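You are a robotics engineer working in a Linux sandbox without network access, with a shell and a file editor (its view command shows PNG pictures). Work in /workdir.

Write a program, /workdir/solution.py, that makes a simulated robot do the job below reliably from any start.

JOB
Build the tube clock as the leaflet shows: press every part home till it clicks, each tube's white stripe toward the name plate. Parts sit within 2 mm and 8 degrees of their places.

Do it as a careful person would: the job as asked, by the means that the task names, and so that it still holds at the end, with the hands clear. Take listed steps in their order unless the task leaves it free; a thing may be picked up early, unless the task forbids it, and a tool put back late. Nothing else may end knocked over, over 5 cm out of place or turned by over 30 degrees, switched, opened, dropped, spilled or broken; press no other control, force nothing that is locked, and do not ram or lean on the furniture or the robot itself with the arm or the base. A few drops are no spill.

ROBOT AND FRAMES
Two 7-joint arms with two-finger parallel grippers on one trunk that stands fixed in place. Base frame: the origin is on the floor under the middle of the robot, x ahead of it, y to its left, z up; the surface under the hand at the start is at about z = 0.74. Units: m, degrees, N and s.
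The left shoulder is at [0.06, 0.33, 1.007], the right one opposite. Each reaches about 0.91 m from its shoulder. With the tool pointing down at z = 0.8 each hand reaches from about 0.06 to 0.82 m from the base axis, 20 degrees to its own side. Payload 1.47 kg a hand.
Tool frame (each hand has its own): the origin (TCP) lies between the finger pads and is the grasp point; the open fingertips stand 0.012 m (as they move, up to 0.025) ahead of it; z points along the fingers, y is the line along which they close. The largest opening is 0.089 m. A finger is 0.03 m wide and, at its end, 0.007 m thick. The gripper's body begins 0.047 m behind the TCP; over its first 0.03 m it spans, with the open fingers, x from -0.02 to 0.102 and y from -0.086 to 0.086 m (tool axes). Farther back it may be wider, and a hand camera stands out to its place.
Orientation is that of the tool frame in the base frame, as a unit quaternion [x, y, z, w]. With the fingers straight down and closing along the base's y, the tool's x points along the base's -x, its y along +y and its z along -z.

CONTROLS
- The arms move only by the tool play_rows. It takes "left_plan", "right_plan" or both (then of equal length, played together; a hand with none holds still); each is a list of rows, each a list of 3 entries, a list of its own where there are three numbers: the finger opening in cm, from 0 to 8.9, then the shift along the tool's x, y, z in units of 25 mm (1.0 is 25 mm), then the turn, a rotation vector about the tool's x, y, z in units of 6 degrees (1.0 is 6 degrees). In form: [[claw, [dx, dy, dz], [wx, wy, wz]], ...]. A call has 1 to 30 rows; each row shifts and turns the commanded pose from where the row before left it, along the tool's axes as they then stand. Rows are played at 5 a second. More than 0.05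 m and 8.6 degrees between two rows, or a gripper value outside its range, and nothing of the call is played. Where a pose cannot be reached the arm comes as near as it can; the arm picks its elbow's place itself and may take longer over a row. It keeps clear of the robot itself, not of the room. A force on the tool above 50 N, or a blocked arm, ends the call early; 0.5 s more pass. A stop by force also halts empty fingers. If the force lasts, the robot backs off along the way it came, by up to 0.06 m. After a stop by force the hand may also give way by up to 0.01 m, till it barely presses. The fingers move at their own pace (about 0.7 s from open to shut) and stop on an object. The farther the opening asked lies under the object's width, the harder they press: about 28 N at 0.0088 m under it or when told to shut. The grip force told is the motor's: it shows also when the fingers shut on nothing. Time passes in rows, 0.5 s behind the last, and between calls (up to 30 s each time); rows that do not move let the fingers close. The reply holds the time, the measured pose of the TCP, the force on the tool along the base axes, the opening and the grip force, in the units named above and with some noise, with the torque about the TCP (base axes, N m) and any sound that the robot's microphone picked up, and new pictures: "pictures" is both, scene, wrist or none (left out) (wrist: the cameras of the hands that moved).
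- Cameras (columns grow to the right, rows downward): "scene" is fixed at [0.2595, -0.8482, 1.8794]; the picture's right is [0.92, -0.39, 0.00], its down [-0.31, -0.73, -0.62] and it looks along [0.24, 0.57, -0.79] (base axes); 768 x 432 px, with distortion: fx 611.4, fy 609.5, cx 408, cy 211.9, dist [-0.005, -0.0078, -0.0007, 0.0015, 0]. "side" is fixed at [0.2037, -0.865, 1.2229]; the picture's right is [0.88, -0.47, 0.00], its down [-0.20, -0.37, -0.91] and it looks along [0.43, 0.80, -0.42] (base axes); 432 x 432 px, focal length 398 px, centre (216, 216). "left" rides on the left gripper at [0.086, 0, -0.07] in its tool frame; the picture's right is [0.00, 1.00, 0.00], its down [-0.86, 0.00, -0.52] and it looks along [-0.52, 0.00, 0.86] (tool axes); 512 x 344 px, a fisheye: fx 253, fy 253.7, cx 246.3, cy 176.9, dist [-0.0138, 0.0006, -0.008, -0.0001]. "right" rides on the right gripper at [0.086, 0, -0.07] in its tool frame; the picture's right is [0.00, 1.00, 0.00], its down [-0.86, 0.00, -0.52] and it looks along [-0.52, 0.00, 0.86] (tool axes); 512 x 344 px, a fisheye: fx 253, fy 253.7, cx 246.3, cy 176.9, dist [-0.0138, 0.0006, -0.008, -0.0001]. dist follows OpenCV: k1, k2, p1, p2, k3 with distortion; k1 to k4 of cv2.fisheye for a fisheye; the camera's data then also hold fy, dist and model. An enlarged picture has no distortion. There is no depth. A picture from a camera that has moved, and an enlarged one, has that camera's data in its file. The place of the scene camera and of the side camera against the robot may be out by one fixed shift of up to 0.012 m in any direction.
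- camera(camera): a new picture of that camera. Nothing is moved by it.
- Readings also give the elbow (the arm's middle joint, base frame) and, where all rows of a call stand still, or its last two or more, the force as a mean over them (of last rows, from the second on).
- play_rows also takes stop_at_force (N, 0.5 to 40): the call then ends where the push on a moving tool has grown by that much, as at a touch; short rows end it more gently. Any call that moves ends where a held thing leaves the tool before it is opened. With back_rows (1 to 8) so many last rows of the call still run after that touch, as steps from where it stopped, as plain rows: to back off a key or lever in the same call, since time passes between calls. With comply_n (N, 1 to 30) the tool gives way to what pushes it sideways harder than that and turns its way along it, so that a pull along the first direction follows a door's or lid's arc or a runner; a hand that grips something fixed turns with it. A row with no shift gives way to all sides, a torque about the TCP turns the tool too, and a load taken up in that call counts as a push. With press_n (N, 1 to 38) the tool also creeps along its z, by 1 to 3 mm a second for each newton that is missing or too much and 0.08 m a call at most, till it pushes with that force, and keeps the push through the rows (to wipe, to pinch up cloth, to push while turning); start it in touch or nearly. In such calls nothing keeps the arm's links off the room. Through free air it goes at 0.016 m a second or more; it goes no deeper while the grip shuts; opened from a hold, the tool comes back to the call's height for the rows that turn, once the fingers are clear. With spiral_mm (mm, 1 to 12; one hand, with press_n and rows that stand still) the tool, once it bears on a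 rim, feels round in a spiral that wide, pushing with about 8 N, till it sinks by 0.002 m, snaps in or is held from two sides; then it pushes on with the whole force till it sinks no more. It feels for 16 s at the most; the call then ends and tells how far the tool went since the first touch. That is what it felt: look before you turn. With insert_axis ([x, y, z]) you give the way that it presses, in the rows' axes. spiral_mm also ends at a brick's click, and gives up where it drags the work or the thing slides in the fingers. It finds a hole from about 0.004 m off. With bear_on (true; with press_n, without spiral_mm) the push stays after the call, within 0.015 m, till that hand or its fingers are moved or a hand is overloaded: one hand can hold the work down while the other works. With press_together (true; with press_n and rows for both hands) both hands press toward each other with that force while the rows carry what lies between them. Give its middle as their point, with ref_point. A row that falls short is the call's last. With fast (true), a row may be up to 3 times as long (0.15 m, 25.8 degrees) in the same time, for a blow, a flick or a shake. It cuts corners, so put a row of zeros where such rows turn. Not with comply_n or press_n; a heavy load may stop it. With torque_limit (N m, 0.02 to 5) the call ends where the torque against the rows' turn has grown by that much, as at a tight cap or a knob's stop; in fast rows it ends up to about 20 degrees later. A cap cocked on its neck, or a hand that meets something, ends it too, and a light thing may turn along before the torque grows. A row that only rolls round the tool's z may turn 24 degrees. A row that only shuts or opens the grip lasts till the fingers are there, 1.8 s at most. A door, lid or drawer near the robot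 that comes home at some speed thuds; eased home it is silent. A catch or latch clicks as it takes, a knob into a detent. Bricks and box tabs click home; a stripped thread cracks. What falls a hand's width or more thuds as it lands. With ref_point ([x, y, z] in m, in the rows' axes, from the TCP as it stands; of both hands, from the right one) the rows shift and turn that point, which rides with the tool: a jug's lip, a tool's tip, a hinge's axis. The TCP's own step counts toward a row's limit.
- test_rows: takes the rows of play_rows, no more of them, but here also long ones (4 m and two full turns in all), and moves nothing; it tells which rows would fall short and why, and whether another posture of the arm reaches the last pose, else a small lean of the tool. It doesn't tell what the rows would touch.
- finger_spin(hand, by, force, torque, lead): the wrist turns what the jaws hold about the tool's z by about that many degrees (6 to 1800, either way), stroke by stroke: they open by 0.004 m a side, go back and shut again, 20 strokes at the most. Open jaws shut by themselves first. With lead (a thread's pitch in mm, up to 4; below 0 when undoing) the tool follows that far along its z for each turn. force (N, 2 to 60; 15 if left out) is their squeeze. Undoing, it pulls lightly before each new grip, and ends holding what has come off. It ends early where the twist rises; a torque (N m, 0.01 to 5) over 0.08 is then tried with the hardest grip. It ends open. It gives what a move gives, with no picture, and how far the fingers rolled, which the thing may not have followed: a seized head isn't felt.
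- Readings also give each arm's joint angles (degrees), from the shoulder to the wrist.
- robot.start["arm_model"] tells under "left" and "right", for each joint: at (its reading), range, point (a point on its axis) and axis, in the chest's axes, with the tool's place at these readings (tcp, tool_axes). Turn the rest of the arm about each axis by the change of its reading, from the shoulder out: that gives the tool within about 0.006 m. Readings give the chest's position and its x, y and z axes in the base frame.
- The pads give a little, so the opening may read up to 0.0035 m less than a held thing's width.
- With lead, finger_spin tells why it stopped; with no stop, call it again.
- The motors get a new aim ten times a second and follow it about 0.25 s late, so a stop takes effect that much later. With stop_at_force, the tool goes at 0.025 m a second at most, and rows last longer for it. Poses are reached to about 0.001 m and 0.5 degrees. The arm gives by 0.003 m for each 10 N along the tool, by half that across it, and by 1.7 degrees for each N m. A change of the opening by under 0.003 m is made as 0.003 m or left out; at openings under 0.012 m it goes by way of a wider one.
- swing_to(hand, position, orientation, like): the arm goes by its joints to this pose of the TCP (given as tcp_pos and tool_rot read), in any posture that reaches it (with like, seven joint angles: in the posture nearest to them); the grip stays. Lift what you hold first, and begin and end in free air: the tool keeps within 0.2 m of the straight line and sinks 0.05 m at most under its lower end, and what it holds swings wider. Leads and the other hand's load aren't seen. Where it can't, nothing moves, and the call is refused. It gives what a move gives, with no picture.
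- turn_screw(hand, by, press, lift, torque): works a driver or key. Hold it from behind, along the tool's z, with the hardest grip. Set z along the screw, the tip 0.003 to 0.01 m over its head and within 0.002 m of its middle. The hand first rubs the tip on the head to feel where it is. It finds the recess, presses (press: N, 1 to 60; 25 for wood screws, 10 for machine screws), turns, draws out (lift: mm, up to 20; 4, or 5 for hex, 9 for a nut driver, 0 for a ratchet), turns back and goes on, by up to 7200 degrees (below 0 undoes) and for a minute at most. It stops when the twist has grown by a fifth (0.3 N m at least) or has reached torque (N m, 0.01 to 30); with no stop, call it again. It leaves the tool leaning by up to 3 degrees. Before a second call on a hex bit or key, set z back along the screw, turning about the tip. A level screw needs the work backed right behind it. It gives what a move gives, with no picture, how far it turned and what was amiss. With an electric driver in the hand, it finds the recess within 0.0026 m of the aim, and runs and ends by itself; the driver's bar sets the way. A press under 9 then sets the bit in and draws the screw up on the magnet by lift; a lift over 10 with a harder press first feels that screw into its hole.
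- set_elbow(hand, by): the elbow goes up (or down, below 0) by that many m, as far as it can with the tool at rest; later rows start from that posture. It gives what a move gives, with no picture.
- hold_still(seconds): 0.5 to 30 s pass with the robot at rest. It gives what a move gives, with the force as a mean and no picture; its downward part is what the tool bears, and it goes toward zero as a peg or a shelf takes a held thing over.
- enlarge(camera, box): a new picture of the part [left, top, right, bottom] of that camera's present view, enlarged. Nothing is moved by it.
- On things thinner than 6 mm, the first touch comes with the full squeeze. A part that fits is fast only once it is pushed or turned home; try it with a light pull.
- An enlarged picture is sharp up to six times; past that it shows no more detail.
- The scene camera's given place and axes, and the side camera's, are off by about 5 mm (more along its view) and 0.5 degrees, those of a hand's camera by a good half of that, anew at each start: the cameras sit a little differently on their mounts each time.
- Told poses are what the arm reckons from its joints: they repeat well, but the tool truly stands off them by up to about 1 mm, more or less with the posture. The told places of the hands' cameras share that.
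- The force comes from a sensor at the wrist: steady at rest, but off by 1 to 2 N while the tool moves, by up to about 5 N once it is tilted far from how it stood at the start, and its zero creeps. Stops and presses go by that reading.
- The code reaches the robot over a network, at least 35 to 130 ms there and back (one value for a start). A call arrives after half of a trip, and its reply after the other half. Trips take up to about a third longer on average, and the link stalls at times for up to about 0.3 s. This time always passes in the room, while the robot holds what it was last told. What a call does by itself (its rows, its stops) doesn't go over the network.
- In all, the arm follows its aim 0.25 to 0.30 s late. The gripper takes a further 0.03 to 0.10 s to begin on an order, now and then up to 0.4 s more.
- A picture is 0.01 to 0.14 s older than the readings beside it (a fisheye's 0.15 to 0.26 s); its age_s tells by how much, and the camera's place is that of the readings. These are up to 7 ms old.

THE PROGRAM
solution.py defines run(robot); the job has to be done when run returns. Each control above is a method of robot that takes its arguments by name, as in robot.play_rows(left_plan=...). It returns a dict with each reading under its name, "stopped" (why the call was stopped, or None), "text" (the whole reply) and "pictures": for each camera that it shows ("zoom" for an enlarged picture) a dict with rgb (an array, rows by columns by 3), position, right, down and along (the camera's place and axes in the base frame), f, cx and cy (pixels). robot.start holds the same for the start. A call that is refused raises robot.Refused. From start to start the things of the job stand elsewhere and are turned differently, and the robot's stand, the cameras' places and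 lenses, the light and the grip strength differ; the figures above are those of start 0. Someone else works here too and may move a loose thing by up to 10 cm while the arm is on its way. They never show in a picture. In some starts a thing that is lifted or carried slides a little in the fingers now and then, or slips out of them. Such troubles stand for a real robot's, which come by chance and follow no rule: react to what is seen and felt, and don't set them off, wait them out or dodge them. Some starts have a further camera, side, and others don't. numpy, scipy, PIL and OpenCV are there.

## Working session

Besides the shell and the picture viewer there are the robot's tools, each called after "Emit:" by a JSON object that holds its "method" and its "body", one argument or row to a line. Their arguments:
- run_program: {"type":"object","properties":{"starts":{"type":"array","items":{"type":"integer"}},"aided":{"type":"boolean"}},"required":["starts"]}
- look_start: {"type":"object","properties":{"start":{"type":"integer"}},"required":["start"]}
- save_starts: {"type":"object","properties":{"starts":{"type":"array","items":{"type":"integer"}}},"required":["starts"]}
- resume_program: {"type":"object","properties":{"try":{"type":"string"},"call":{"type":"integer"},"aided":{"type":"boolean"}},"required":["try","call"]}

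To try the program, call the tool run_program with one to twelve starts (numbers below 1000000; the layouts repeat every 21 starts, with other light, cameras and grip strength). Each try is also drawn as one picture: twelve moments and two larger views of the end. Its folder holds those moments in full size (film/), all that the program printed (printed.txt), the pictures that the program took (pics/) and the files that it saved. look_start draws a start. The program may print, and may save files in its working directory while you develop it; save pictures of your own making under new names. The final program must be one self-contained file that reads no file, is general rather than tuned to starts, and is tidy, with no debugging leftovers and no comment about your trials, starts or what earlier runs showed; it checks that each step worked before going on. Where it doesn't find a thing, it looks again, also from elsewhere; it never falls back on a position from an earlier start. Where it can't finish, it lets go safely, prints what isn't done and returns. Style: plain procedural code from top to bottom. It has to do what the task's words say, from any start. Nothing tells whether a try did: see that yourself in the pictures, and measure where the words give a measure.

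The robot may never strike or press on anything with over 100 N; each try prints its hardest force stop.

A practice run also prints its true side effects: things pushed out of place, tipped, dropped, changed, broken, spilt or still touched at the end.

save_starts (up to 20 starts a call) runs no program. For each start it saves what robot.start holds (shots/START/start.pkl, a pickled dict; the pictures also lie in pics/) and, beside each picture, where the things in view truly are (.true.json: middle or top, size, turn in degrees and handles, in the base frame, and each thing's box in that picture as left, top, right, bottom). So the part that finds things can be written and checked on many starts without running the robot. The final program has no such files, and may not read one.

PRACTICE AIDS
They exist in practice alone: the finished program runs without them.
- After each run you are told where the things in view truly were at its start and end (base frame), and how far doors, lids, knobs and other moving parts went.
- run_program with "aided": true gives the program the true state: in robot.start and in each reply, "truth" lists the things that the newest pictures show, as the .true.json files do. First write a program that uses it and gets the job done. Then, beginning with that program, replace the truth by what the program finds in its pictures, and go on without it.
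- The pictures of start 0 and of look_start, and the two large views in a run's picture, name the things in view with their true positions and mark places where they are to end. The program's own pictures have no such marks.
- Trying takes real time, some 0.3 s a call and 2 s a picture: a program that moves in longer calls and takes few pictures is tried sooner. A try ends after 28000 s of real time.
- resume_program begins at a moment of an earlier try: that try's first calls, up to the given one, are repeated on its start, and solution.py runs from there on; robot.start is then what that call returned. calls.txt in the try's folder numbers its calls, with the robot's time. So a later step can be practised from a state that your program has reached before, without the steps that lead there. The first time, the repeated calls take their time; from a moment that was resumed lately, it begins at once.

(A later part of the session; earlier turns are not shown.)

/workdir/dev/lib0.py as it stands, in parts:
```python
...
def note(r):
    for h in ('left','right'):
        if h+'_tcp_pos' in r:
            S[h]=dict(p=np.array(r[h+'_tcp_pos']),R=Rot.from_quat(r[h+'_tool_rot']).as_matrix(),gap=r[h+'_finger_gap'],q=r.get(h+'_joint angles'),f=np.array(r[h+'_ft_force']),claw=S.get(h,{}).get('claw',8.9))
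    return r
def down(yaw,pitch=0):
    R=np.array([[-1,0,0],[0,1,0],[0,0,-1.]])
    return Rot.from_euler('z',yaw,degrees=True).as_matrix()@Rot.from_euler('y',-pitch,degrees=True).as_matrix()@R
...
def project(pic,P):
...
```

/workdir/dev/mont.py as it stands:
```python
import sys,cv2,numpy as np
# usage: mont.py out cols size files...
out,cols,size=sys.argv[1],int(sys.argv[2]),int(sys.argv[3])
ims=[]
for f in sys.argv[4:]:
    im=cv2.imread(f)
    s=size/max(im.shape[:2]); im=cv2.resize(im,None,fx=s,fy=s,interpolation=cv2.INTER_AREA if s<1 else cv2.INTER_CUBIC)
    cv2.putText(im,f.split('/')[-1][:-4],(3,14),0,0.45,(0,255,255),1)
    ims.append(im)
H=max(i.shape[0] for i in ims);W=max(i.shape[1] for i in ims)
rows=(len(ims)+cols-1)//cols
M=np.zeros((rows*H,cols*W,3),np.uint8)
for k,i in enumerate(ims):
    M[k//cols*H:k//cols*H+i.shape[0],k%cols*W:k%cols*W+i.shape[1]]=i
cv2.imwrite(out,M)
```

View /workdir/v/sc1.png

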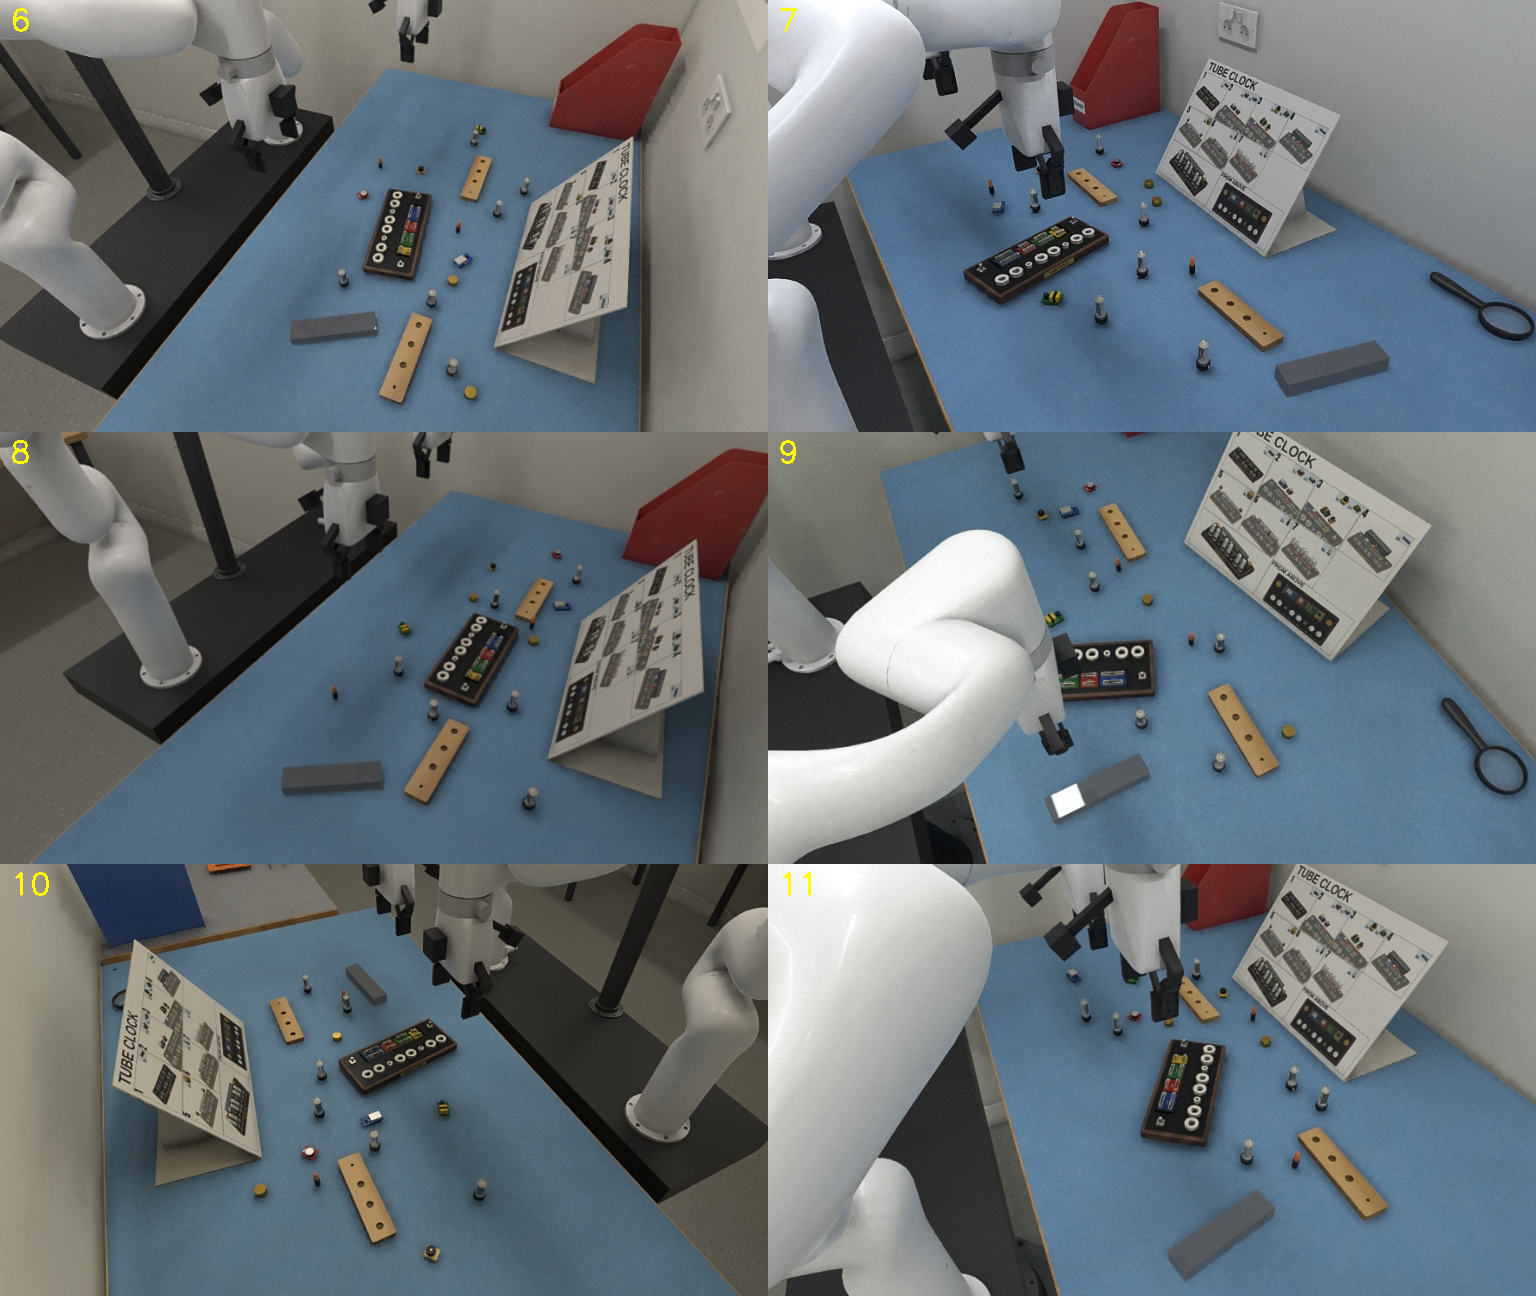

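```bash
cd /workdir; cat dev/lib0.py > solution.py; cat >> solution.py <<'EOF'
def run(robot):
    note(robot.start)
    for k in range(3):
        r=robot.camera(camera='scene')
        for t in r['truth']:
            if t['name']=='dot lamp':
                print(t)
                if t['tilt'] and k!=1:
                    u,v=project(r['pictures']['scene'],t['centre']); robot.enlarge(camera='scene',box=[int(u-60),int(v-35),int(u+60),int(v+35)])
        robot.hold_still(seconds=3)
EOF
```

```text
(no output)
```

Emit:
{"method": "run_program", "body": {
  "starts": [18,15,39],
  "aided": true
}}

```text
start 18: the program ran to its end; ended at 12 s after 8 calls; force stops 0; side effects: none; picture: runs/006_start18/film.png
truly, at the start (base frame, m): clock plinth middle [0.513, -0.033, 0.76], turned 74.0 degrees; logic module middle [0.547, 0.351, 0.748], turned 15.0 degrees; timer module middle [0.585, 0.177, 0.748], turned 133.0 degrees; power module middle [0.663, -0.062, 0.75], turned 101.0 degrees; buzzer module middle [0.539, 0.215, 0.749], turned 91.0 degrees; smoked hood middle [0.496, -0.419, 0.753], turned 84.0 degrees; brass knob middle [0.729, 0.315, 0.748], turned -5.0 degrees; brass knob middle [0.62, -0.221, 0.748], turned 153.0 degrees; dot lamp middle [0.767, 0.157, 0.762], turned -63.0 degrees; dot lamp middle [0.67, -0.414, 0.764], turned 14.0 degrees; glow tube middle [0.633, 0.397, 0.771], turned -107.0 degrees; glow tube middle [0.43, 0.202, 0.771], turned 1.0 degrees; glow tube middle [0.639, 0.033, 0.771], turned 69.0 degrees; glow tube middle [0.751, -0.328, 0.771], turned 175.0 degrees; glow tube middle [0.703, 0.023, 0.771], turned 24.0 degrees; glow tube middle [0.716, -0.173, 0.771], turned -40.0 degrees
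truly, at the end (base frame, m): clock plinth middle [0.513, -0.033, 0.76], turned 74.0 degrees; logic module middle [0.547, 0.351, 0.748], turned 15.0 degrees; timer module middle [0.585, 0.177, 0.748], turned 133.0 degrees; power module middle [0.663, -0.062, 0.75], turned 101.0 degrees; buzzer module middle [0.539, 0.215, 0.749], turned 91.0 degrees; smoked hood middle [0.496, -0.419, 0.753], turned 84.0 degrees; brass knob middle [0.729, 0.315, 0.748], turned -5.0 degrees; brass knob middle [0.62, -0.221, 0.748], turned 153.0 degrees; dot lamp middle [0.767, 0.157, 0.762], turned -63.0 degrees; dot lamp middle [0.67, -0.414, 0.764], turned 14.0 degrees; glow tube middle [0.633, 0.397, 0.771], turned -107.0 degrees; glow tube middle [0.43, 0.202, 0.771], turned 1.0 degrees; glow tube middle [0.639, 0.033, 0.771], turned 69.0 degrees; glow tube middle [0.751, -0.328, 0.771], turned 175.0 degrees; glow tube middle [0.703, 0.023, 0.771], turned 24.0 degrees; glow tube middle [0.716, -0.173, 0.771], turned -40.0 degrees
{'name': 'dot lamp', 'centre': [0.767, 0.157, 0.762], 'size': [0.011, 0.011, 0.043], 'yaw': -63.0, 'tilt': 0, 'foot_top_z': [0.74, 0.783]}
{'name': 'dot lamp', 'centre': [0.67, -0.414, 0.764], 'size': [0.011, 0.011, 0.043], 'yaw': 14.0, 'tilt': 45, 'foot_top_z': [0.743, 0.784]}
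{'name': 'dot lamp', 'centre': [0.767, 0.157, 0.762], 'size': [0.011, 0.011, 0.043], 'yaw': -63.0, 'tilt': 0, 'foot_top_z': [0.74, 0.783]}
{'name': 'dot lamp', 'centre': [0.67, -0.414, 0.764], 'size': [0.011, 0.011, 0.043], 'yaw': 14.0, 'tilt': 45, 'foot_top_z': [0.743, 0.784]}
{'name': 'dot lamp', 'centre': [0.767, 0.157, 0.762], 'size': [0.011, 0.011, 0.043], 'yaw': -63.0, 'tilt': 0, 'foot_top_z': [0.74, 0.783]}
{'name': 'dot lamp', 'centre': [0.67, -0.414, 0.764], 'size': [0.011, 0.011, 0.043], 'yaw': 14.0, 'tilt': 45, 'foot_top_z': [0.743, 0.784]}

start 15: the program ran to its end; ended at 12 s after 8 calls; force stops 0; side effects: none; picture: runs/006_start15/film.png
truly, at the start (base frame, m): clock plinth middle [0.455, -0.088, 0.76], turned -178.0 degrees; logic module middle [0.72, -0.033, 0.748], turned 10.0 degrees; timer module middle [0.517, 0.024, 0.748], turned -36.0 degrees; power module middle [0.448, 0.121, 0.75], turned -178.0 degrees; buzzer module middle [0.763, 0.331, 0.749], turned 131.0 degrees; smoked hood middle [0.442, -0.348, 0.753], turned -36.0 degrees; brass knob middle [0.835, -0.317, 0.748], turned 32.0 degrees; brass knob middle [0.652, -0.075, 0.748], turned -2.0 degrees; dot lamp middle [0.686, 0.222, 0.745], turned 78.0 degrees; dot lamp middle [0.724, -0.279, 0.762], turned 163.0 degrees; glow tube middle [0.465, 0.274, 0.771], turned -163.0 degrees; glow tube middle [0.509, 0.411, 0.771], turned -34.0 degrees; glow tube middle [0.694, 0.069, 0.771], turned 140.0 degrees; glow tube middle [0.809, -0.395, 0.771], turned -8.0 degrees; glow tube middle [0.624, -0.212, 0.771], turned -51.0 degrees; glow tube middle [0.543, -0.213, 0.771], turned 170.0 degrees
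truly, at the end (base frame, m): clock plinth middle [0.455, -0.088, 0.76], turned -178.0 degrees; logic module middle [0.72, -0.033, 0.748], turned 10.0 degrees; timer module middle [0.517, 0.024, 0.748], turned -36.0 degrees; power module middle [0.448, 0.121, 0.75], turned -178.0 degrees; buzzer module middle [0.763, 0.331, 0.749], turned 131.0 degrees; smoked hood middle [0.442, -0.348, 0.753], turned -36.0 degrees; brass knob middle [0.835, -0.317, 0.748], turned 32.0 degrees; brass knob middle [0.652, -0.075, 0.748], turned -2.0 degrees; dot lamp middle [0.686, 0.222, 0.745], turned 78.0 degrees; dot lamp middle [0.724, -0.279, 0.762], turned 163.0 degrees; glow tube middle [0.465, 0.274, 0.771], turned -163.0 degrees; glow tube middle [0.509, 0.411, 0.771], turned -34.0 degrees; glow tube middle [0.694, 0.069, 0.771], turned 140.0 degrees; glow tube middle [0.809, -0.395, 0.771], turned -8.0 degrees; glow tube middle [0.624, -0.212, 0.771], turned -51.0 degrees; glow tube middle [0.543, -0.213, 0.771], turned 170.0 degrees
{'name': 'dot lamp', 'centre': [0.686, 0.222, 0.745], 'size': [0.011, 0.011, 0.043], 'yaw': 78.0, 'tilt': 90, 'foot_top_z': [0.738, 0.753]}
{'name': 'dot lamp', 'centre': [0.724, -0.279, 0.762], 'size': [0.011, 0.011, 0.043], 'yaw': 163.0, 'tilt': 0, 'foot_top_z': [0.74, 0.783]}
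{'name': 'dot lamp', 'centre': [0.686, 0.222, 0.745], 'size': [0.011, 0.011, 0.043], 'yaw': 78.0, 'tilt': 90, 'foot_top_z': [0.738, 0.753]}
{'name': 'dot lamp', 'centre': [0.724, -0.279, 0.762], 'size': [0.011, 0.011, 0.043], 'yaw': 163.0, 'tilt': 0, 'foot_top_z': [0.74, 0.783]}
{'name': 'dot lamp', 'centre': [0.686, 0.222, 0.745], 'size': [0.011, 0.011, 0.043], 'yaw': 78.0, 'tilt': 90, 'foot_top_z': [0.738, 0.753]}
{'name': 'dot lamp', 'centre': [0.724, -0.279, 0.762], 'size': [0.011, 0.011, 0.043], 'yaw': 163.0, 'tilt': 0, 'foot_top_z': [0.74, 0.783]}

start 39: the program ran to its end; ended at 11 s after 8 calls; force stops 0; side effects: none; picture: runs/006_start39/film.png
truly, at the start (base frame, m): clock plinth middle [0.513, -0.033, 0.76], turned 74.0 degrees; logic module middle [0.547, 0.351, 0.748], turned 15.0 degrees; timer module middle [0.585, 0.177, 0.748], turned 133.0 degrees; power module middle [0.663, -0.062, 0.75], turned 101.0 degrees; buzzer module middle [0.538, 0.215, 0.749], turned 91.0 degrees; smoked hood middle [0.497, -0.419, 0.753], turned 84.0 degrees; brass knob middle [0.729, 0.315, 0.748], turned -5.0 degrees; brass knob middle [0.62, -0.221, 0.748], turned 153.0 degrees; dot lamp middle [0.767, 0.157, 0.762], turned -63.0 degrees; dot lamp middle [0.67, -0.414, 0.764], turned 14.0 degrees; glow tube middle [0.633, 0.397, 0.771], turned -107.0 degrees; glow tube middle [0.43, 0.202, 0.771], turned 1.0 degrees; glow tube middle [0.639, 0.033, 0.771], turned 69.0 degrees; glow tube middle [0.751, -0.328, 0.771], turned 175.0 degrees; glow tube middle [0.703, 0.024, 0.771], turned 24.0 degrees; glow tube middle [0.716, -0.172, 0.771], turned -40.0 degrees
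truly, at the end (base frame, m): clock plinth middle [0.513, -0.033, 0.76], turned 74.0 degrees; logic module middle [0.547, 0.351, 0.748], turned 15.0 degrees; timer module middle [0.585, 0.177, 0.748], turned 133.0 degrees; power module middle [0.663, -0.062, 0.75], turned 101.0 degrees; buzzer module middle [0.538, 0.215, 0.749], turned 91.0 degrees; smoked hood middle [0.497, -0.419, 0.753], turned 84.0 degrees; brass knob middle [0.729, 0.315, 0.748], turned -5.0 degrees; brass knob middle [0.62, -0.221, 0.748], turned 153.0 degrees; dot lamp middle [0.767, 0.157, 0.762], turned -63.0 degrees; dot lamp middle [0.67, -0.414, 0.764], turned 14.0 degrees; glow tube middle [0.633, 0.397, 0.771], turned -107.0 degrees; glow tube middle [0.43, 0.202, 0.771], turned 1.0 degrees; glow tube middle [0.639, 0.033, 0.771], turned 69.0 degrees; glow tube middle [0.751, -0.328, 0.771], turned 175.0 degrees; glow tube middle [0.703, 0.024, 0.771], turned 24.0 degrees; glow tube middle [0.716, -0.172, 0.771], turned -40.0 degrees
{'name': 'dot lamp', 'centre': [0.767, 0.157, 0.762], 'size': [0.011, 0.011, 0.043], 'yaw': -63.0, 'tilt': 0, 'foot_top_z': [0.74, 0.783]}
{'name': 'dot lamp', 'centre': [0.67, -0.414, 0.764], 'size': [0.011, 0.011, 0.043], 'yaw': 14.0, 'tilt': 45, 'foot_top_z': [0.743, 0.784]}
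{'name': 'dot lamp', 'centre': [0.767, 0.157, 0.762], 'size': [0.011, 0.011, 0.043], 'yaw': -63.0, 'tilt': 0, 'foot_top_z': [0.74, 0.783]}
{'name': 'dot lamp', 'centre': [0.67, -0.414, 0.764], 'size': [0.011, 0.011, 0.043], 'yaw': 14.0, 'tilt': 45, 'foot_top_z': [0.743, 0.784]}
{'name': 'dot lamp', 'centre': [0.767, 0.157, 0.762], 'size': [0.011, 0.011, 0.043], 'yaw': -63.0, 'tilt': 0, 'foot_top_z': [0.74, 0.783]}
{'name': 'dot lamp', 'centre': [0.67, -0.414, 0.764], 'size': [0.011, 0.011, 0.043], 'yaw': 14.0, 'tilt': 45, 'foot_top_z': [0.743, 0.784]}
```

```bash
cd /workdir; python3 dev/mont.py v/b.png 3 520 $(ls runs/006_start18/pics/*zoom.png | head -1) $(ls runs/006_start15/pics/*zoom.png | head -1) $(ls runs/006_start39/pics/*zoom.png | head -1) runs/006_start18/pics/000_scene.png runs/006_start15/pics/000_scene.png runs/006_start39/pics/000_scene.png;  cat runs/006_start39/pics/000_{scene,left}.json;  cat runs/006_start18/pics/000_{scene,left}.json
```

```text
{"position": [0.9418, -0.4607, 1.6585], "right": [0.6277, 0.7784, 0.0], "down": [0.6582, -0.5308, -0.5339], "along": [-0.4156, 0.3352, -0.8455], "f": 464.7, "cx": 408.0, "cy": 211.9, "fy": 463.3, "dist": [-0.005, -0.0078, -0.0007, 0.0015, 0], "model": "radial", "age_s": 0.05}{"position": [0.3438, 0.171, 1.1404], "right": [-0.0012, 1.0, 0.0007], "down": [0.856, 0.0007, 0.517], "along": [0.517, 0.0013, -0.856], "f": 253.0, "cx": 246.3, "cy": 176.9, "fy": 253.7, "dist": [-0.0138, 0.0006, -0.008, -0.0001], "model": "fisheye", "age_s": 0.167}{"position": [0.4615, -0.626, 1.6343], "right": [0.9756, -0.2196, 0.0], "down": [-0.1899, -0.844, -0.5015], "along": [0.1101, 0.4893, -0.8651], "f": 465.1, "cx": 408.0, "cy": 211.9, "fy": 463.7, "dist": [-0.005, -0.0078, -0.0007, 0.0015, 0], "model": "radial", "age_s": 0.081}{"position":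 [0.2832, 0.1301, 1.1607], "right": [-0.0048, 1.0, 0.0013], "down": [0.8565, 0.0035, 0.516], "along": [0.516, 0.0035, -0.8565], "f": 253.0, "cx": 246.3, "cy": 176.9, "fy": 253.7, "dist": [-0.0138, 0.0006, -0.008, -0.0001], "model": "fisheye", "age_s": 0.211}
```

View /workdir/v/b.png

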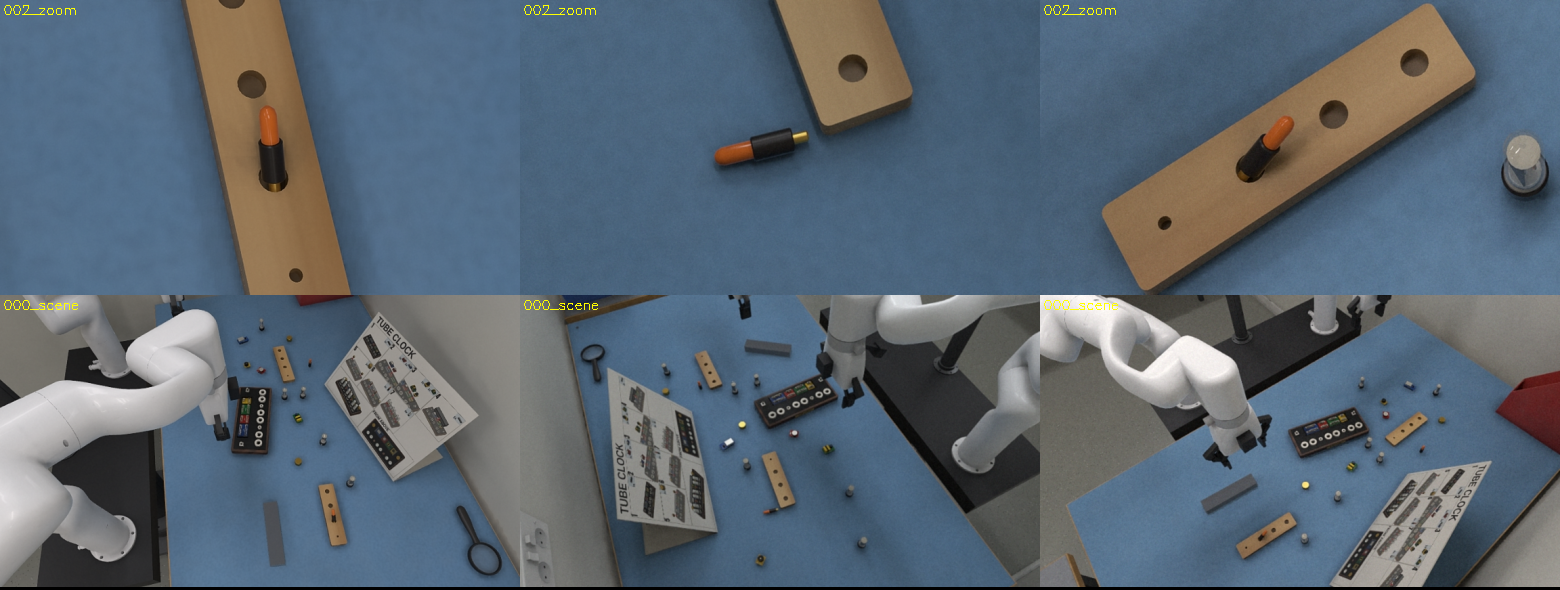

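```bash
cd /workdir; cat > dev/kin.py <<'EOF'
def turn(axis,deg):
    return Rot.from_rotvec(np.radians(deg)*np.asarray(axis,float)).as_matrix()
def arm_chain(m,q):
    R=np.eye(3);t=np.zeros(3);pts=[];axs=[]
    for p,a,d in zip(m['point'],m['axis'],np.radians(np.asarray(q)-m['at'])):
        pts.append(R@p+t);axs.append(R@a)
        r=cv2.Rodrigues(a*d)[0]
        t=t+R@(p-r@p);R=R@r
    return R@m['tcp']+t+m['chest'],R@m['tool'],np.array(pts)+m['chest'],np.array(axs)
def load_arm(start,h):
    m=start['arm_model'][h]
    ax=np.array(m['axis']);ax/=np.linalg.norm(ax,axis=1)[:,None]
    return dict(at=np.array(m['at']),range=np.array(m['range']),point=np.array(m['point']),axis=ax,tcp=np.array(m['tcp']),
                tool=Rot.from_matrix(np.array(m['tool_axes']).T).as_matrix(),chest=np.array(start['chest position']))
def ik1(m,p,R,seed,margin=8,iters=60):
    q=np.array(seed,float);lo,hi=m['range'][:,0]+margin,m['range'][:,1]-margin
    w=np.array([1,1,.35,1,.6,1,1.])
    q=np.clip(q,lo,hi)
    for i in range(iters):
        tp,tR,pts,axs=arm_chain(m,q)
        e=np.r_[p-tp,0.25*cv2.Rodrigues(R@tR.T)[0].ravel()]
        if np.linalg.norm(e)<2e-4: return q
        J=np.vstack([np.cross(axs,tp-pts).T,0.25*axs.T])*w
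        for k in range(2):
            dq=np.degrees(J.T@np.linalg.solve(J@J.T+2e-4*np.eye(6),e))*w
            out=((q<=lo)&(dq<0))|((q>=hi)&(dq>0))
            if not out.any(): break
            J[:,out]=0
        q=np.clip(q+dq*min(1,20/max(1e-9,np.abs(dq).max())),lo,hi)
    return None
def ik(m,p,R,margin=8):
    p=np.asarray(p,float)
    sh=m['point'][0]+m['chest']; d=p-0.25*R[:,2]-sh
    az=np.degrees(np.arctan2(d[1],d[0]))
    q=np.array([az*m['axis'][0][2],10,0,80,0,70,0.])
    _,R0,_,axs=arm_chain(m,q)
    roll=np.degrees(np.arctan2(np.cross(R0[:,0],R[:,0])@axs[6],R0[:,0]@R[:,0]))
    q[6]=roll
    return ik1(m,p,R,q,margin)
EOF
cat dev/lib0.py dev/kin.py > /tmp/t.py; cat >> /tmp/t.py <<'EOF'
d=pickle.load(open('shots/0/start.pkl','rb'))
for h in ('left','right'):
    m=load_arm(d,h)
    print(h,np.round(arm_chain(m,[0,10,0,80,0,70,0])[0],3),np.round(arm_chain(m,[0,10,0,80,0,70,0])[1],2))
    print(np.round(arm_chain(m,[0,0,0,0,0,0,0])[2],4))
m=load_arm(d,'right')
print(arm_chain(m,[44.2, 50.3, -51.9, 44.9, 36.5, 91.9, -169.9])[:2])
t=time.time()
for lean in (0,10,20,30,40,50):
  for z in (0.77,0.85,0.95):
    best=None
    for r in np.arange(0.6,0.95,0.005):
        q=ik(m,[0.06+r,-0.33,z],down(90)if lean==0 else turn([0,1,0],-lean)@down(180),margin=3)
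        if q is None: break
        best=(round(r,3),np.round(q))
    print(lean,z,best)
print(time.time()-t)
for y in range(-30,31,5): print(y,np.round(ik(m,[0.6,-0.33,0.78],down(y))))
EOF
python3 /tmp/t.py
```

```text
left [0.661 0.33  1.158] [[ 0.94 -0.    0.34]
 [ 0.   -1.   -0.  ]
 [ 0.34  0.   -0.94]]
[[ 0.0601  0.33    1.007 ]
 [ 0.0601  0.33    1.007 ]
 [ 0.0601  0.33    1.3   ]
 [ 0.1126  0.33    1.3   ]
 [ 0.0351  0.3301  1.6425]
 [ 0.0351  0.3301  1.6425]
 [-0.0408  0.33    1.7394]]
right [ 0.661 -0.33   1.158] [[ 0.94  0.    0.34]
 [ 0.   -1.    0.  ]
 [ 0.34 -0.   -0.94]]
[[ 0.0601 -0.33    1.007 ]
 [ 0.0601 -0.33    1.007 ]
 [ 0.0601 -0.33    1.3   ]
 [ 0.1125 -0.33    1.3   ]
 [ 0.035  -0.33    1.6425]
 [ 0.035  -0.33    1.6425]
 [-0.0409 -0.33    1.7395]]
(array([ 0.68046047, -0.07008605,  1.03100229]), array([[-9.96268711e-01, -3.11136172e-05,  8.63055933e-02],
       [-3.18639284e-04,  9.99994446e-01, -3.31770970e-03],
       [-8.63050107e-02, -3.33283072e-03, -9.96263187e-01]]))
0 0.77 (np.float64(0.725), array([-0., 78., -0., 24.,  0., 77., 90.]))
0 0.85 (np.float64(0.715), array([-0., 65., -0., 35.,  0., 79., 90.]))
0 0.95 (np.float64(0.695), array([-0., 58., -0., 31., -0., 91., 90.]))
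10 0.77 (np.float64(0.765), array([ 0., 76., -0., 31.,  0., 63.,  0.]))
10 0.85 (np.float64(0.76), array([ 0., 68., -0., 33.,  0., 69.,  0.]))
10 0.95 (np.float64(0.74), array([ 0., 58., -0., 34., -0., 78.,  0.]))
20 0.77 (np.float64(0.8), array([ 0., 76., -0., 36.,  0., 49., -0.]))
20 0.85 (np.float64(0.8), array([ 0., 70., -0., 34.,  0., 57., -0.]))
20 0.95 (np.float64(0.785), array([ 0., 61., -0., 33.,  0., 66.,  0.]))
30 0.77 (np.float64(0.835), array([ 0., 83., -0., 27.,  0., 40., -0.]))
30 0.85 (np.float64(0.835), array([ 0., 72., -0., 34.,  0., 44., -0.]))
30 0.95 (np.float64(0.825), array([ 0., 64., -0., 32.,  0., 53., -0.]))
40 0.77 (np.float64(0.855), array([ 0., 82.,  0., 35.,  0., 23., -0.]))
40 0.85 (np.float64(0.865), array([ 0., 78., -0., 28.,  0., 33., -0.]))
40 0.95 (np.float64(0.86), array([ 0., 70., -0., 28.,  0., 42., -0.]))
50 0.77 (np.float64(0.87), array([ 0., 87.,  0., 33.,  0., 11., -0.]))
50 0.85 (np.float64(0.88), array([ 0., 78.,  0., 36.,  0., 16., -0.]))
50 0.95 (np.float64(0.885), array([ 0., 74.,  0., 27.,  0., 29., -0.]))
1.1609482765197754
-30 [  -0.   28.    0.  112.   -0.   40. -150.]
-25 [  -0.   28.    0.  112.   -0.   40. -155.]
-20 [  -0.   28.    0.  112.    0.   40. -160.]
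-15 [  -0.   28.    0.  112.    0.   40. -165.]
-10 [  -6.   28.    6.  112.   -4.   40. -167.]
-5 [ -15.   29.   16.  112.  -12.   41. -167.]
0 [ -23.   31.   25.  111.  -19.   42. -167.]
5 [ 15.  29. -16. 112.  12.  41. 167.]
10 [  6.  28.  -6. 112.   4.  40. 167.]
15 [  0.  28.  -0. 112.   0.  40. 165.]
20 [  0.  28.  -0. 112.   0.  40. 160.]
25 [  0.  28.  -0. 112.   0.  40. 155.]
30 [  0.  28.  -0. 112.   0.  40. 150.]
```

```bash
cd /workdir; sed -i 's/,10,0,80,0,70,0.\])/,20,0,90,0,70,0.])/' dev/kin.py; cat >> dev/kin.py <<'EOF'
ARM={}
CAM=np.array([0.086,0,-0.07])
def setup(robot):
    note(robot.start)
    for h in ('left','right'): ARM[h]=load_arm(robot.start,h)
def swing(robot,h,p,R):
    q=ik(ARM[h],p,R)
    if q is None: print('no ik',p); return None
    try:
        r=note(robot.swing_to(hand=h,position=list(map(float,p)),orientation=list(map(float,Rot.from_matrix(R).as_quat())),like=list(map(float,q))))
    except robot.Refused as e:
        print('refused',e); return None
    return r
def zbox(pic,P,half):
    u,v=project(pic,P)
    return [int(b) for b in [max(0,u-half),max(0,v-half),min(512,u+half),min(344,v+half)]]
def save(name,z):
    cv2.imwrite(name+'.png',z['rgb'][...,::-1]); pickle.dump(z,open(name+'.pkl','wb'))
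EOF
cat dev/lib0.py dev/kin.py > solution.py; cat >> solution.py <<'EOF'
def run(robot):
    setup(robot)
    t0=time.time()
    r=swing(robot,'left',[0.35,0.45,1.0],down(150)); print(r['text'],time.time()-t0)
    C=np.array([0.509,-0.105,0.76]); Rp=turn([0,0,1],171)
    h='right'
    # roll series
    for k,yaw in enumerate((-150,-90,-30,90,150)):
        t0=time.time()
        r=swing(robot,h,C+[0,0,0.13],down(yaw)); print(r['time'],r['right_tcp_pos'],r['right_joint angles'],time.time()-t0)
        r=note(robot.hold_still(seconds=0.5)); print(r['time'],r['right_tcp_pos'],time.time()-t0)
        pic=robot.camera(camera=h)['pictures'][h]; save(f'f{k}',pic)
        save(f'roll{k}',robot.enlarge(camera=h,box=zbox(pic,C,150))['pictures']['zoom'])
    # tiles
    for j,(yaw,dz) in enumerate(((81,0.09),(261,0.09),(171,0.09))):
      for i,x in enumerate((-0.09,0,0.09)):
        R=down(yaw); P=C+Rp@[x,0,0]
        p=P+[0,0,dz]-R[:,0]*0.04
        r=swing(robot,h,p,R); r=note(robot.hold_still(seconds=0.5))
        pic=robot.camera(camera=h)['pictures'][h]
        save(f't{j}{i}',robot.enlarge(camera=h,box=zbox(pic,P,100))['pictures']['zoom'])
    # low oblique
    for i,x in enumerate((-0.1,-0.04,0.04,0.1)):
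        R=down(-100,25); P=C+Rp@[x,0,0]
        p=P+[0,0,0.06]+down(-100)[:,0]*0.05
        r=swing(robot,h,p+[0,0,0.03],R); r=note(robot.hold_still(seconds=0.5))
        pic=robot.camera(camera=h)['pictures'][h]
        save(f'o{i}a',robot.enlarge(camera=h,box=zbox(pic,P+Rp@[0,0.025,0.005],45))['pictures']['zoom'])
        save(f'o{i}b',robot.enlarge(camera=h,box=zbox(pic,P+Rp@[0,-0.028,0.005],45))['pictures']['zoom'])
    for c in (6,4,2,0):
        r=note(robot.play_rows(right_plan=[[c,[0,0,0],[0,0,0]]],pictures='wrist')); print(r['time'],r['right_finger_gap'],r['right_tcp_pos'])
EOF
```

```text
(no output)
```

Emit:
{"method": "run_program", "body": {
  "starts": [0]
}}

```text
start 0: the program ran to its end; ended at 67 s after 81 calls; force stops 0; side effects: none; picture: runs/007_start0/film.png
truly, at the start (base frame, m): clock plinth middle [0.509, -0.105, 0.76], turned 171.0 degrees; logic module middle [0.586, 0.33, 0.748], turned 147.0 degrees; timer module middle [0.495, 0.333, 0.748], turned -121.0 degrees; power module middle [0.576, 0.217, 0.75], turned 42.0 degrees; buzzer module middle [0.646, 0.057, 0.749], turned -125.0 degrees; smoked hood middle [0.537, -0.404, 0.753], turned 123.0 degrees; brass knob middle [0.805, 0.215, 0.748], turned 93.0 degrees; brass knob middle [0.577, 0.026, 0.748], turned -66.0 degrees; dot lamp middle [0.751, 0.018, 0.762], turned 46.0 degrees; dot lamp middle [0.695, -0.495, 0.762], turned 112.0 degrees; glow tube middle [0.747, 0.193, 0.771], turned 167.0 degrees; glow tube middle [0.6, 0.157, 0.771], turned 21.0 degrees; glow tube middle [0.724, -0.157, 0.771], turned 3.0 degrees; glow tube middle [0.777, -0.327, 0.771], turned -5.0 degrees; glow tube middle [0.748, -0.27, 0.771], turned -137.0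 degrees; glow tube middle [0.602, -0.228, 0.771], turned 122.0 degrees
truly, at the end (base frame, m): clock plinth middle [0.509, -0.105, 0.76], turned 171.0 degrees; logic module middle [0.586, 0.33, 0.748], turned 147.0 degrees; timer module middle [0.495, 0.333, 0.748], turned -121.0 degrees; power module middle [0.576, 0.217, 0.75], turned 42.0 degrees; buzzer module middle [0.646, 0.057, 0.749], turned -125.0 degrees; smoked hood middle [0.537, -0.404, 0.753], turned 123.0 degrees; brass knob middle [0.805, 0.215, 0.748], turned 93.0 degrees; brass knob middle [0.577, 0.026, 0.748], turned -66.0 degrees; dot lamp middle [0.751, 0.018, 0.762], turned 46.0 degrees; dot lamp middle [0.695, -0.495, 0.762], turned 112.0 degrees; glow tube middle [0.747, 0.193, 0.771], turned 167.0 degrees; glow tube middle [0.6, 0.157, 0.771], turned 21.0 degrees; glow tube middle [0.724, -0.157, 0.771], turned 3.0 degrees; glow tube middle [0.777, -0.327, 0.771], turned -5.0 degrees; glow tube middle [0.748, -0.27, 0.771], turned -137.0 degrees; glow tube middle [0.602, -0.228, 0.771], turned 122.0 degrees
time: 2.8
left_tcp_pos: [0.3497, 0.4503, 1.0]
left_tool_rot: [0.966, -0.259, 0.001, 0.0]
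left_ft_force: [-0.1, 0.1, 0.5]
left_wrist_torque: [-0.02, -0.02, 0.01]
left_finger_gap: 0.0887
left_grip_force: 0.0
left_joint angles: [-22.6, -32.2, 0.0, 140.9, 0.1, 71.3, -52.6]
left_elbow: [-0.043, 0.287, 1.283]
right_tcp_pos: [0.3836, -0.2588, 1.0939]
right_tool_rot: [0.001, 1.0, -0.002, 0.0]
right_ft_force: [0.1, -0.1, -0.1]
right_wrist_torque: [0.02, 0.01, 0.0]
right_finger_gap: 0.0887
right_grip_force: 0.0
right_joint angles: [74.7, -42.6, -40.5, 120.9, -26.3, 93.7, -139.2]
right_elbow: [0.0483, -0.5019, 1.25]
chest position: [0.0001, -0.0, 1.007]
chest axes: [[1.0, 0.0001, 0.0], [-0.0001, 1.0, 0.0], [0.0, 0.0, 1.0]] 1.247925043106079
6.2 [0.5092, -0.105, 0.8898] [26.6, 11.2, 0.0, 116.4, 0.1, 52.6, -3.3] 1.4678359031677246
7.3 [0.5091, -0.105, 0.8902] 2.3315041065216064
9.4 [0.5087, -0.1052, 0.89] [25.7, 11.0, 0.9, 116.6, -0.2, 52.5, -63.6] 0.7923965454101562
10.5 [0.5087, -0.1051, 0.8901] 1.1797120571136475
12.6 [0.5091, -0.1051, 0.8901] [25.5, 11.1, 1.1, 116.5, -0.1, 52.6, -123.4] 0.9401073455810547
13.8 [0.5091, -0.1052, 0.8901] 1.625962734222412
19.4 [0.5093, -0.1049, 0.8897] [27.9, 11.1, -1.3, 116.6, 0.3, 52.3, 116.5] 2.090798854827881
20.5 [0.5093, -0.105, 0.8898] 2.8002636432647705
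22.7 [0.5092, -0.105, 0.8898] [22.6, 11.1, 4.1, 116.6, -0.8, 52.4, 57.2] 0.8604440689086914
23.8 [0.5091, -0.1049, 0.8899] 1.3084087371826172
63.7 0.06 [0.4192, -0.04, 0.8501]
64.8 0.0399 [0.4192, -0.04, 0.8501]
65.8 0.0201 [0.4192, -0.04, 0.8501]
66.8 0.0 [0.4192, -0.04, 0.8501]
```

```bash
cd /workdir; R=runs/007_start0; python3 dev/mont.py v/a.png 4 400 $R/o?a.png $R/o?b.png $(ls $R/pics/*right.png | tail -4); python3 dev/mont.py v/b.png 3 512 $R/t0?.png $R/roll[124].png
```

```text
(no output)
```

View /workdir/v/a.png

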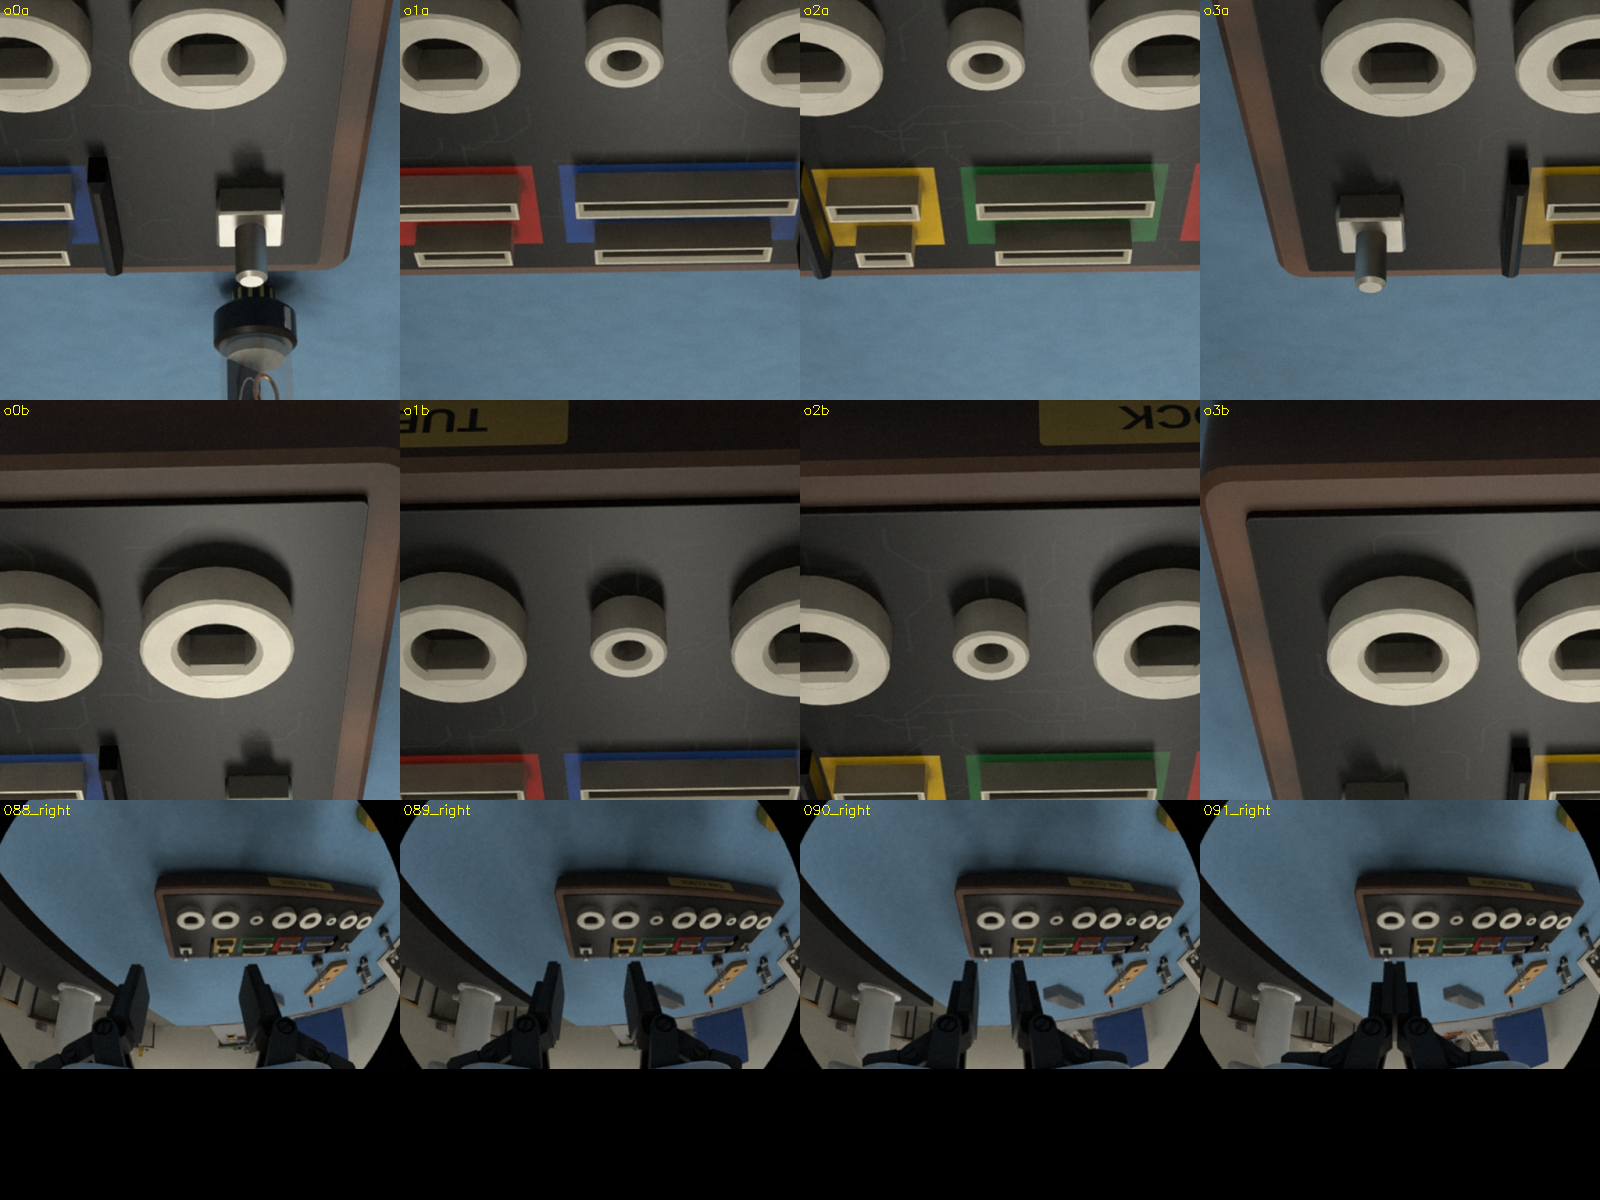

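View /workdir/v/b.png

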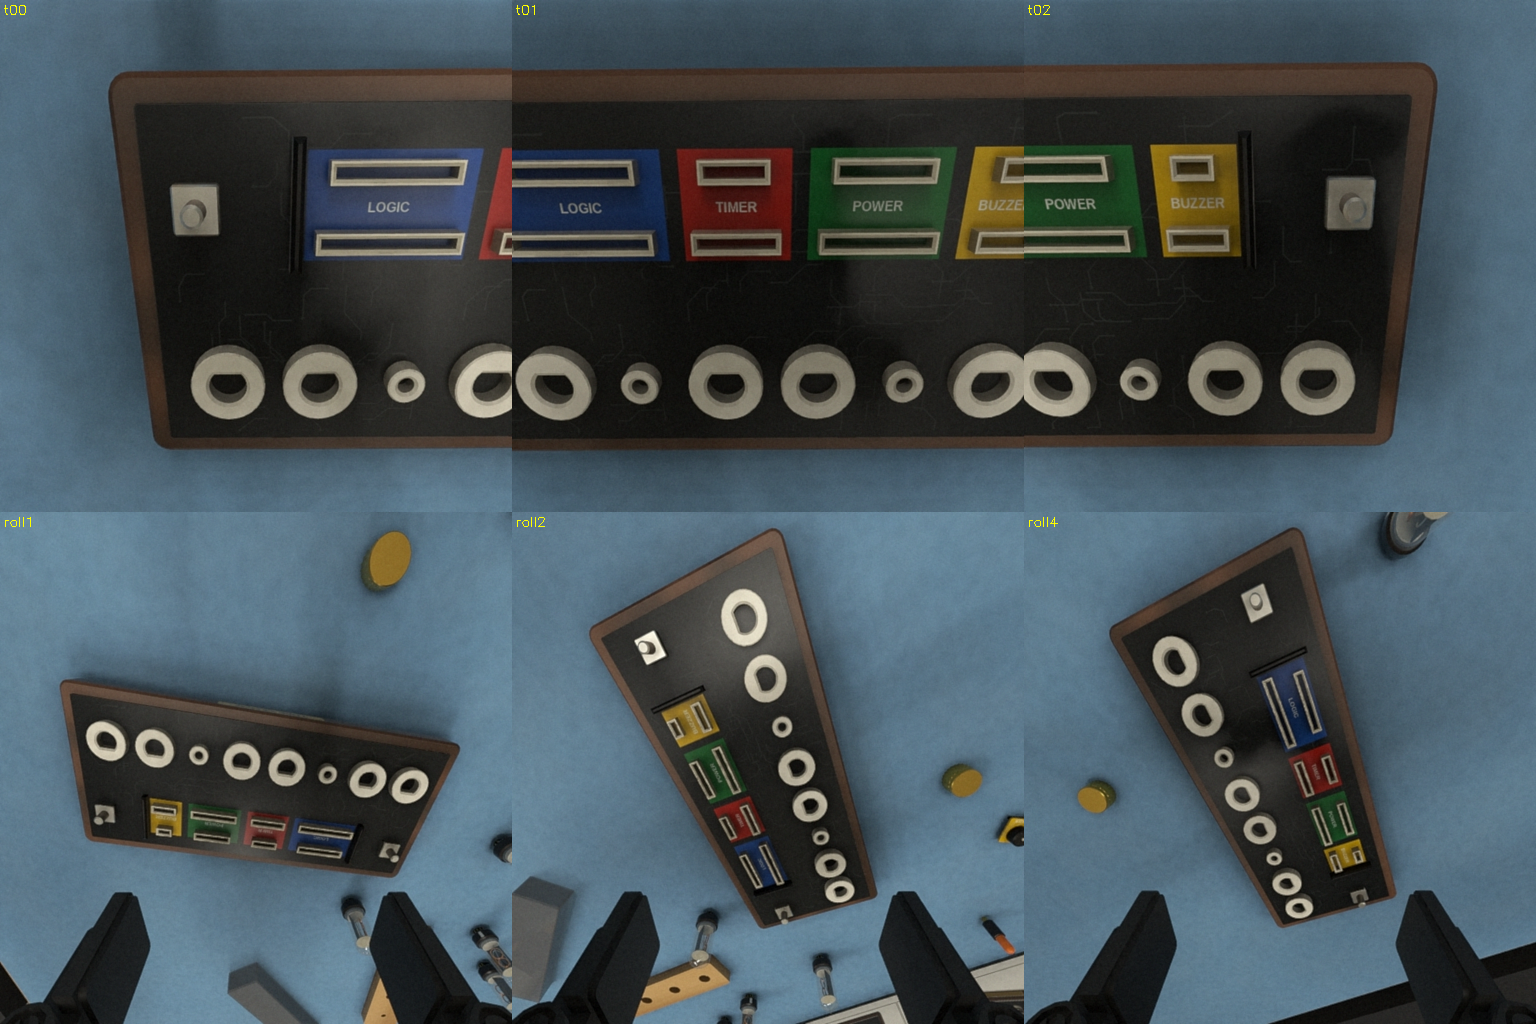

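```bash
cd /workdir; cat > dev/meas.py <<'EOF'
import sys; exec(open('/workdir/dev/lib0.py').read()); exec(open('/workdir/dev/kin.py').read())
from scipy.optimize import least_squares
from scipy.ndimage import map_coordinates, gaussian_filter
def ortho(pic,O,R,hx,hy,res):
    xs=np.arange(-hx,hx,res)+res/2; ys=np.arange(hy,-hy,-res)-res/2
    X,Y=np.meshgrid(xs,ys)
    P=np.asarray(O)+X[...,None]*R[:,0]+Y[...,None]*R[:,1]
    uv=project(pic,P).astype(np.float32)
    return cv2.remap(pic['rgb'],uv[...,0],uv[...,1],cv2.INTER_CUBIC)
def grid(im,hx,hy,res,step=0.01):
    im=im.copy()
    for x in np.arange(-int(hx/step),int(hx/step)+1)*step:
        u=int(round((x+hx)/res-.5)); im[::3,min(u,im.shape[1]-1)]=(0,255,255); cv2.putText(im,'%d'%round(x*1000),(u+1,10),0,0.35,(255,255,0))
    for y in np.arange(-int(hy/step),int(hy/step)+1)*step:
        v=int(round((hy-y)/res-.5)); im[min(v,im.shape[0]-1),::3]=(0,255,255); cv2.putText(im,'%d'%round(y*1000),(0,v-1),0,0.35,(255,255,0))
    return im
def L(f): return pickle.load(open(f,'rb'))
EOF
cat > /tmp/a.py <<'EOF'
exec(open('/workdir/dev/meas.py').read())
Rp=turn([0,0,1],171)
ims=[]
for n in ('t01','t11'):
    z=L(f'runs/007_start0/{n}.pkl')
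    ims.append(grid(ortho(z,[0.509,-0.105,0.768],Rp,0.14,0.065,0.0002),0.14,0.065,0.0002))
cv2.imwrite('v/a.png',np.vstack(ims)[...,::-1])
EOF
python3 /tmp/a.py
```

```text
(no output)
```

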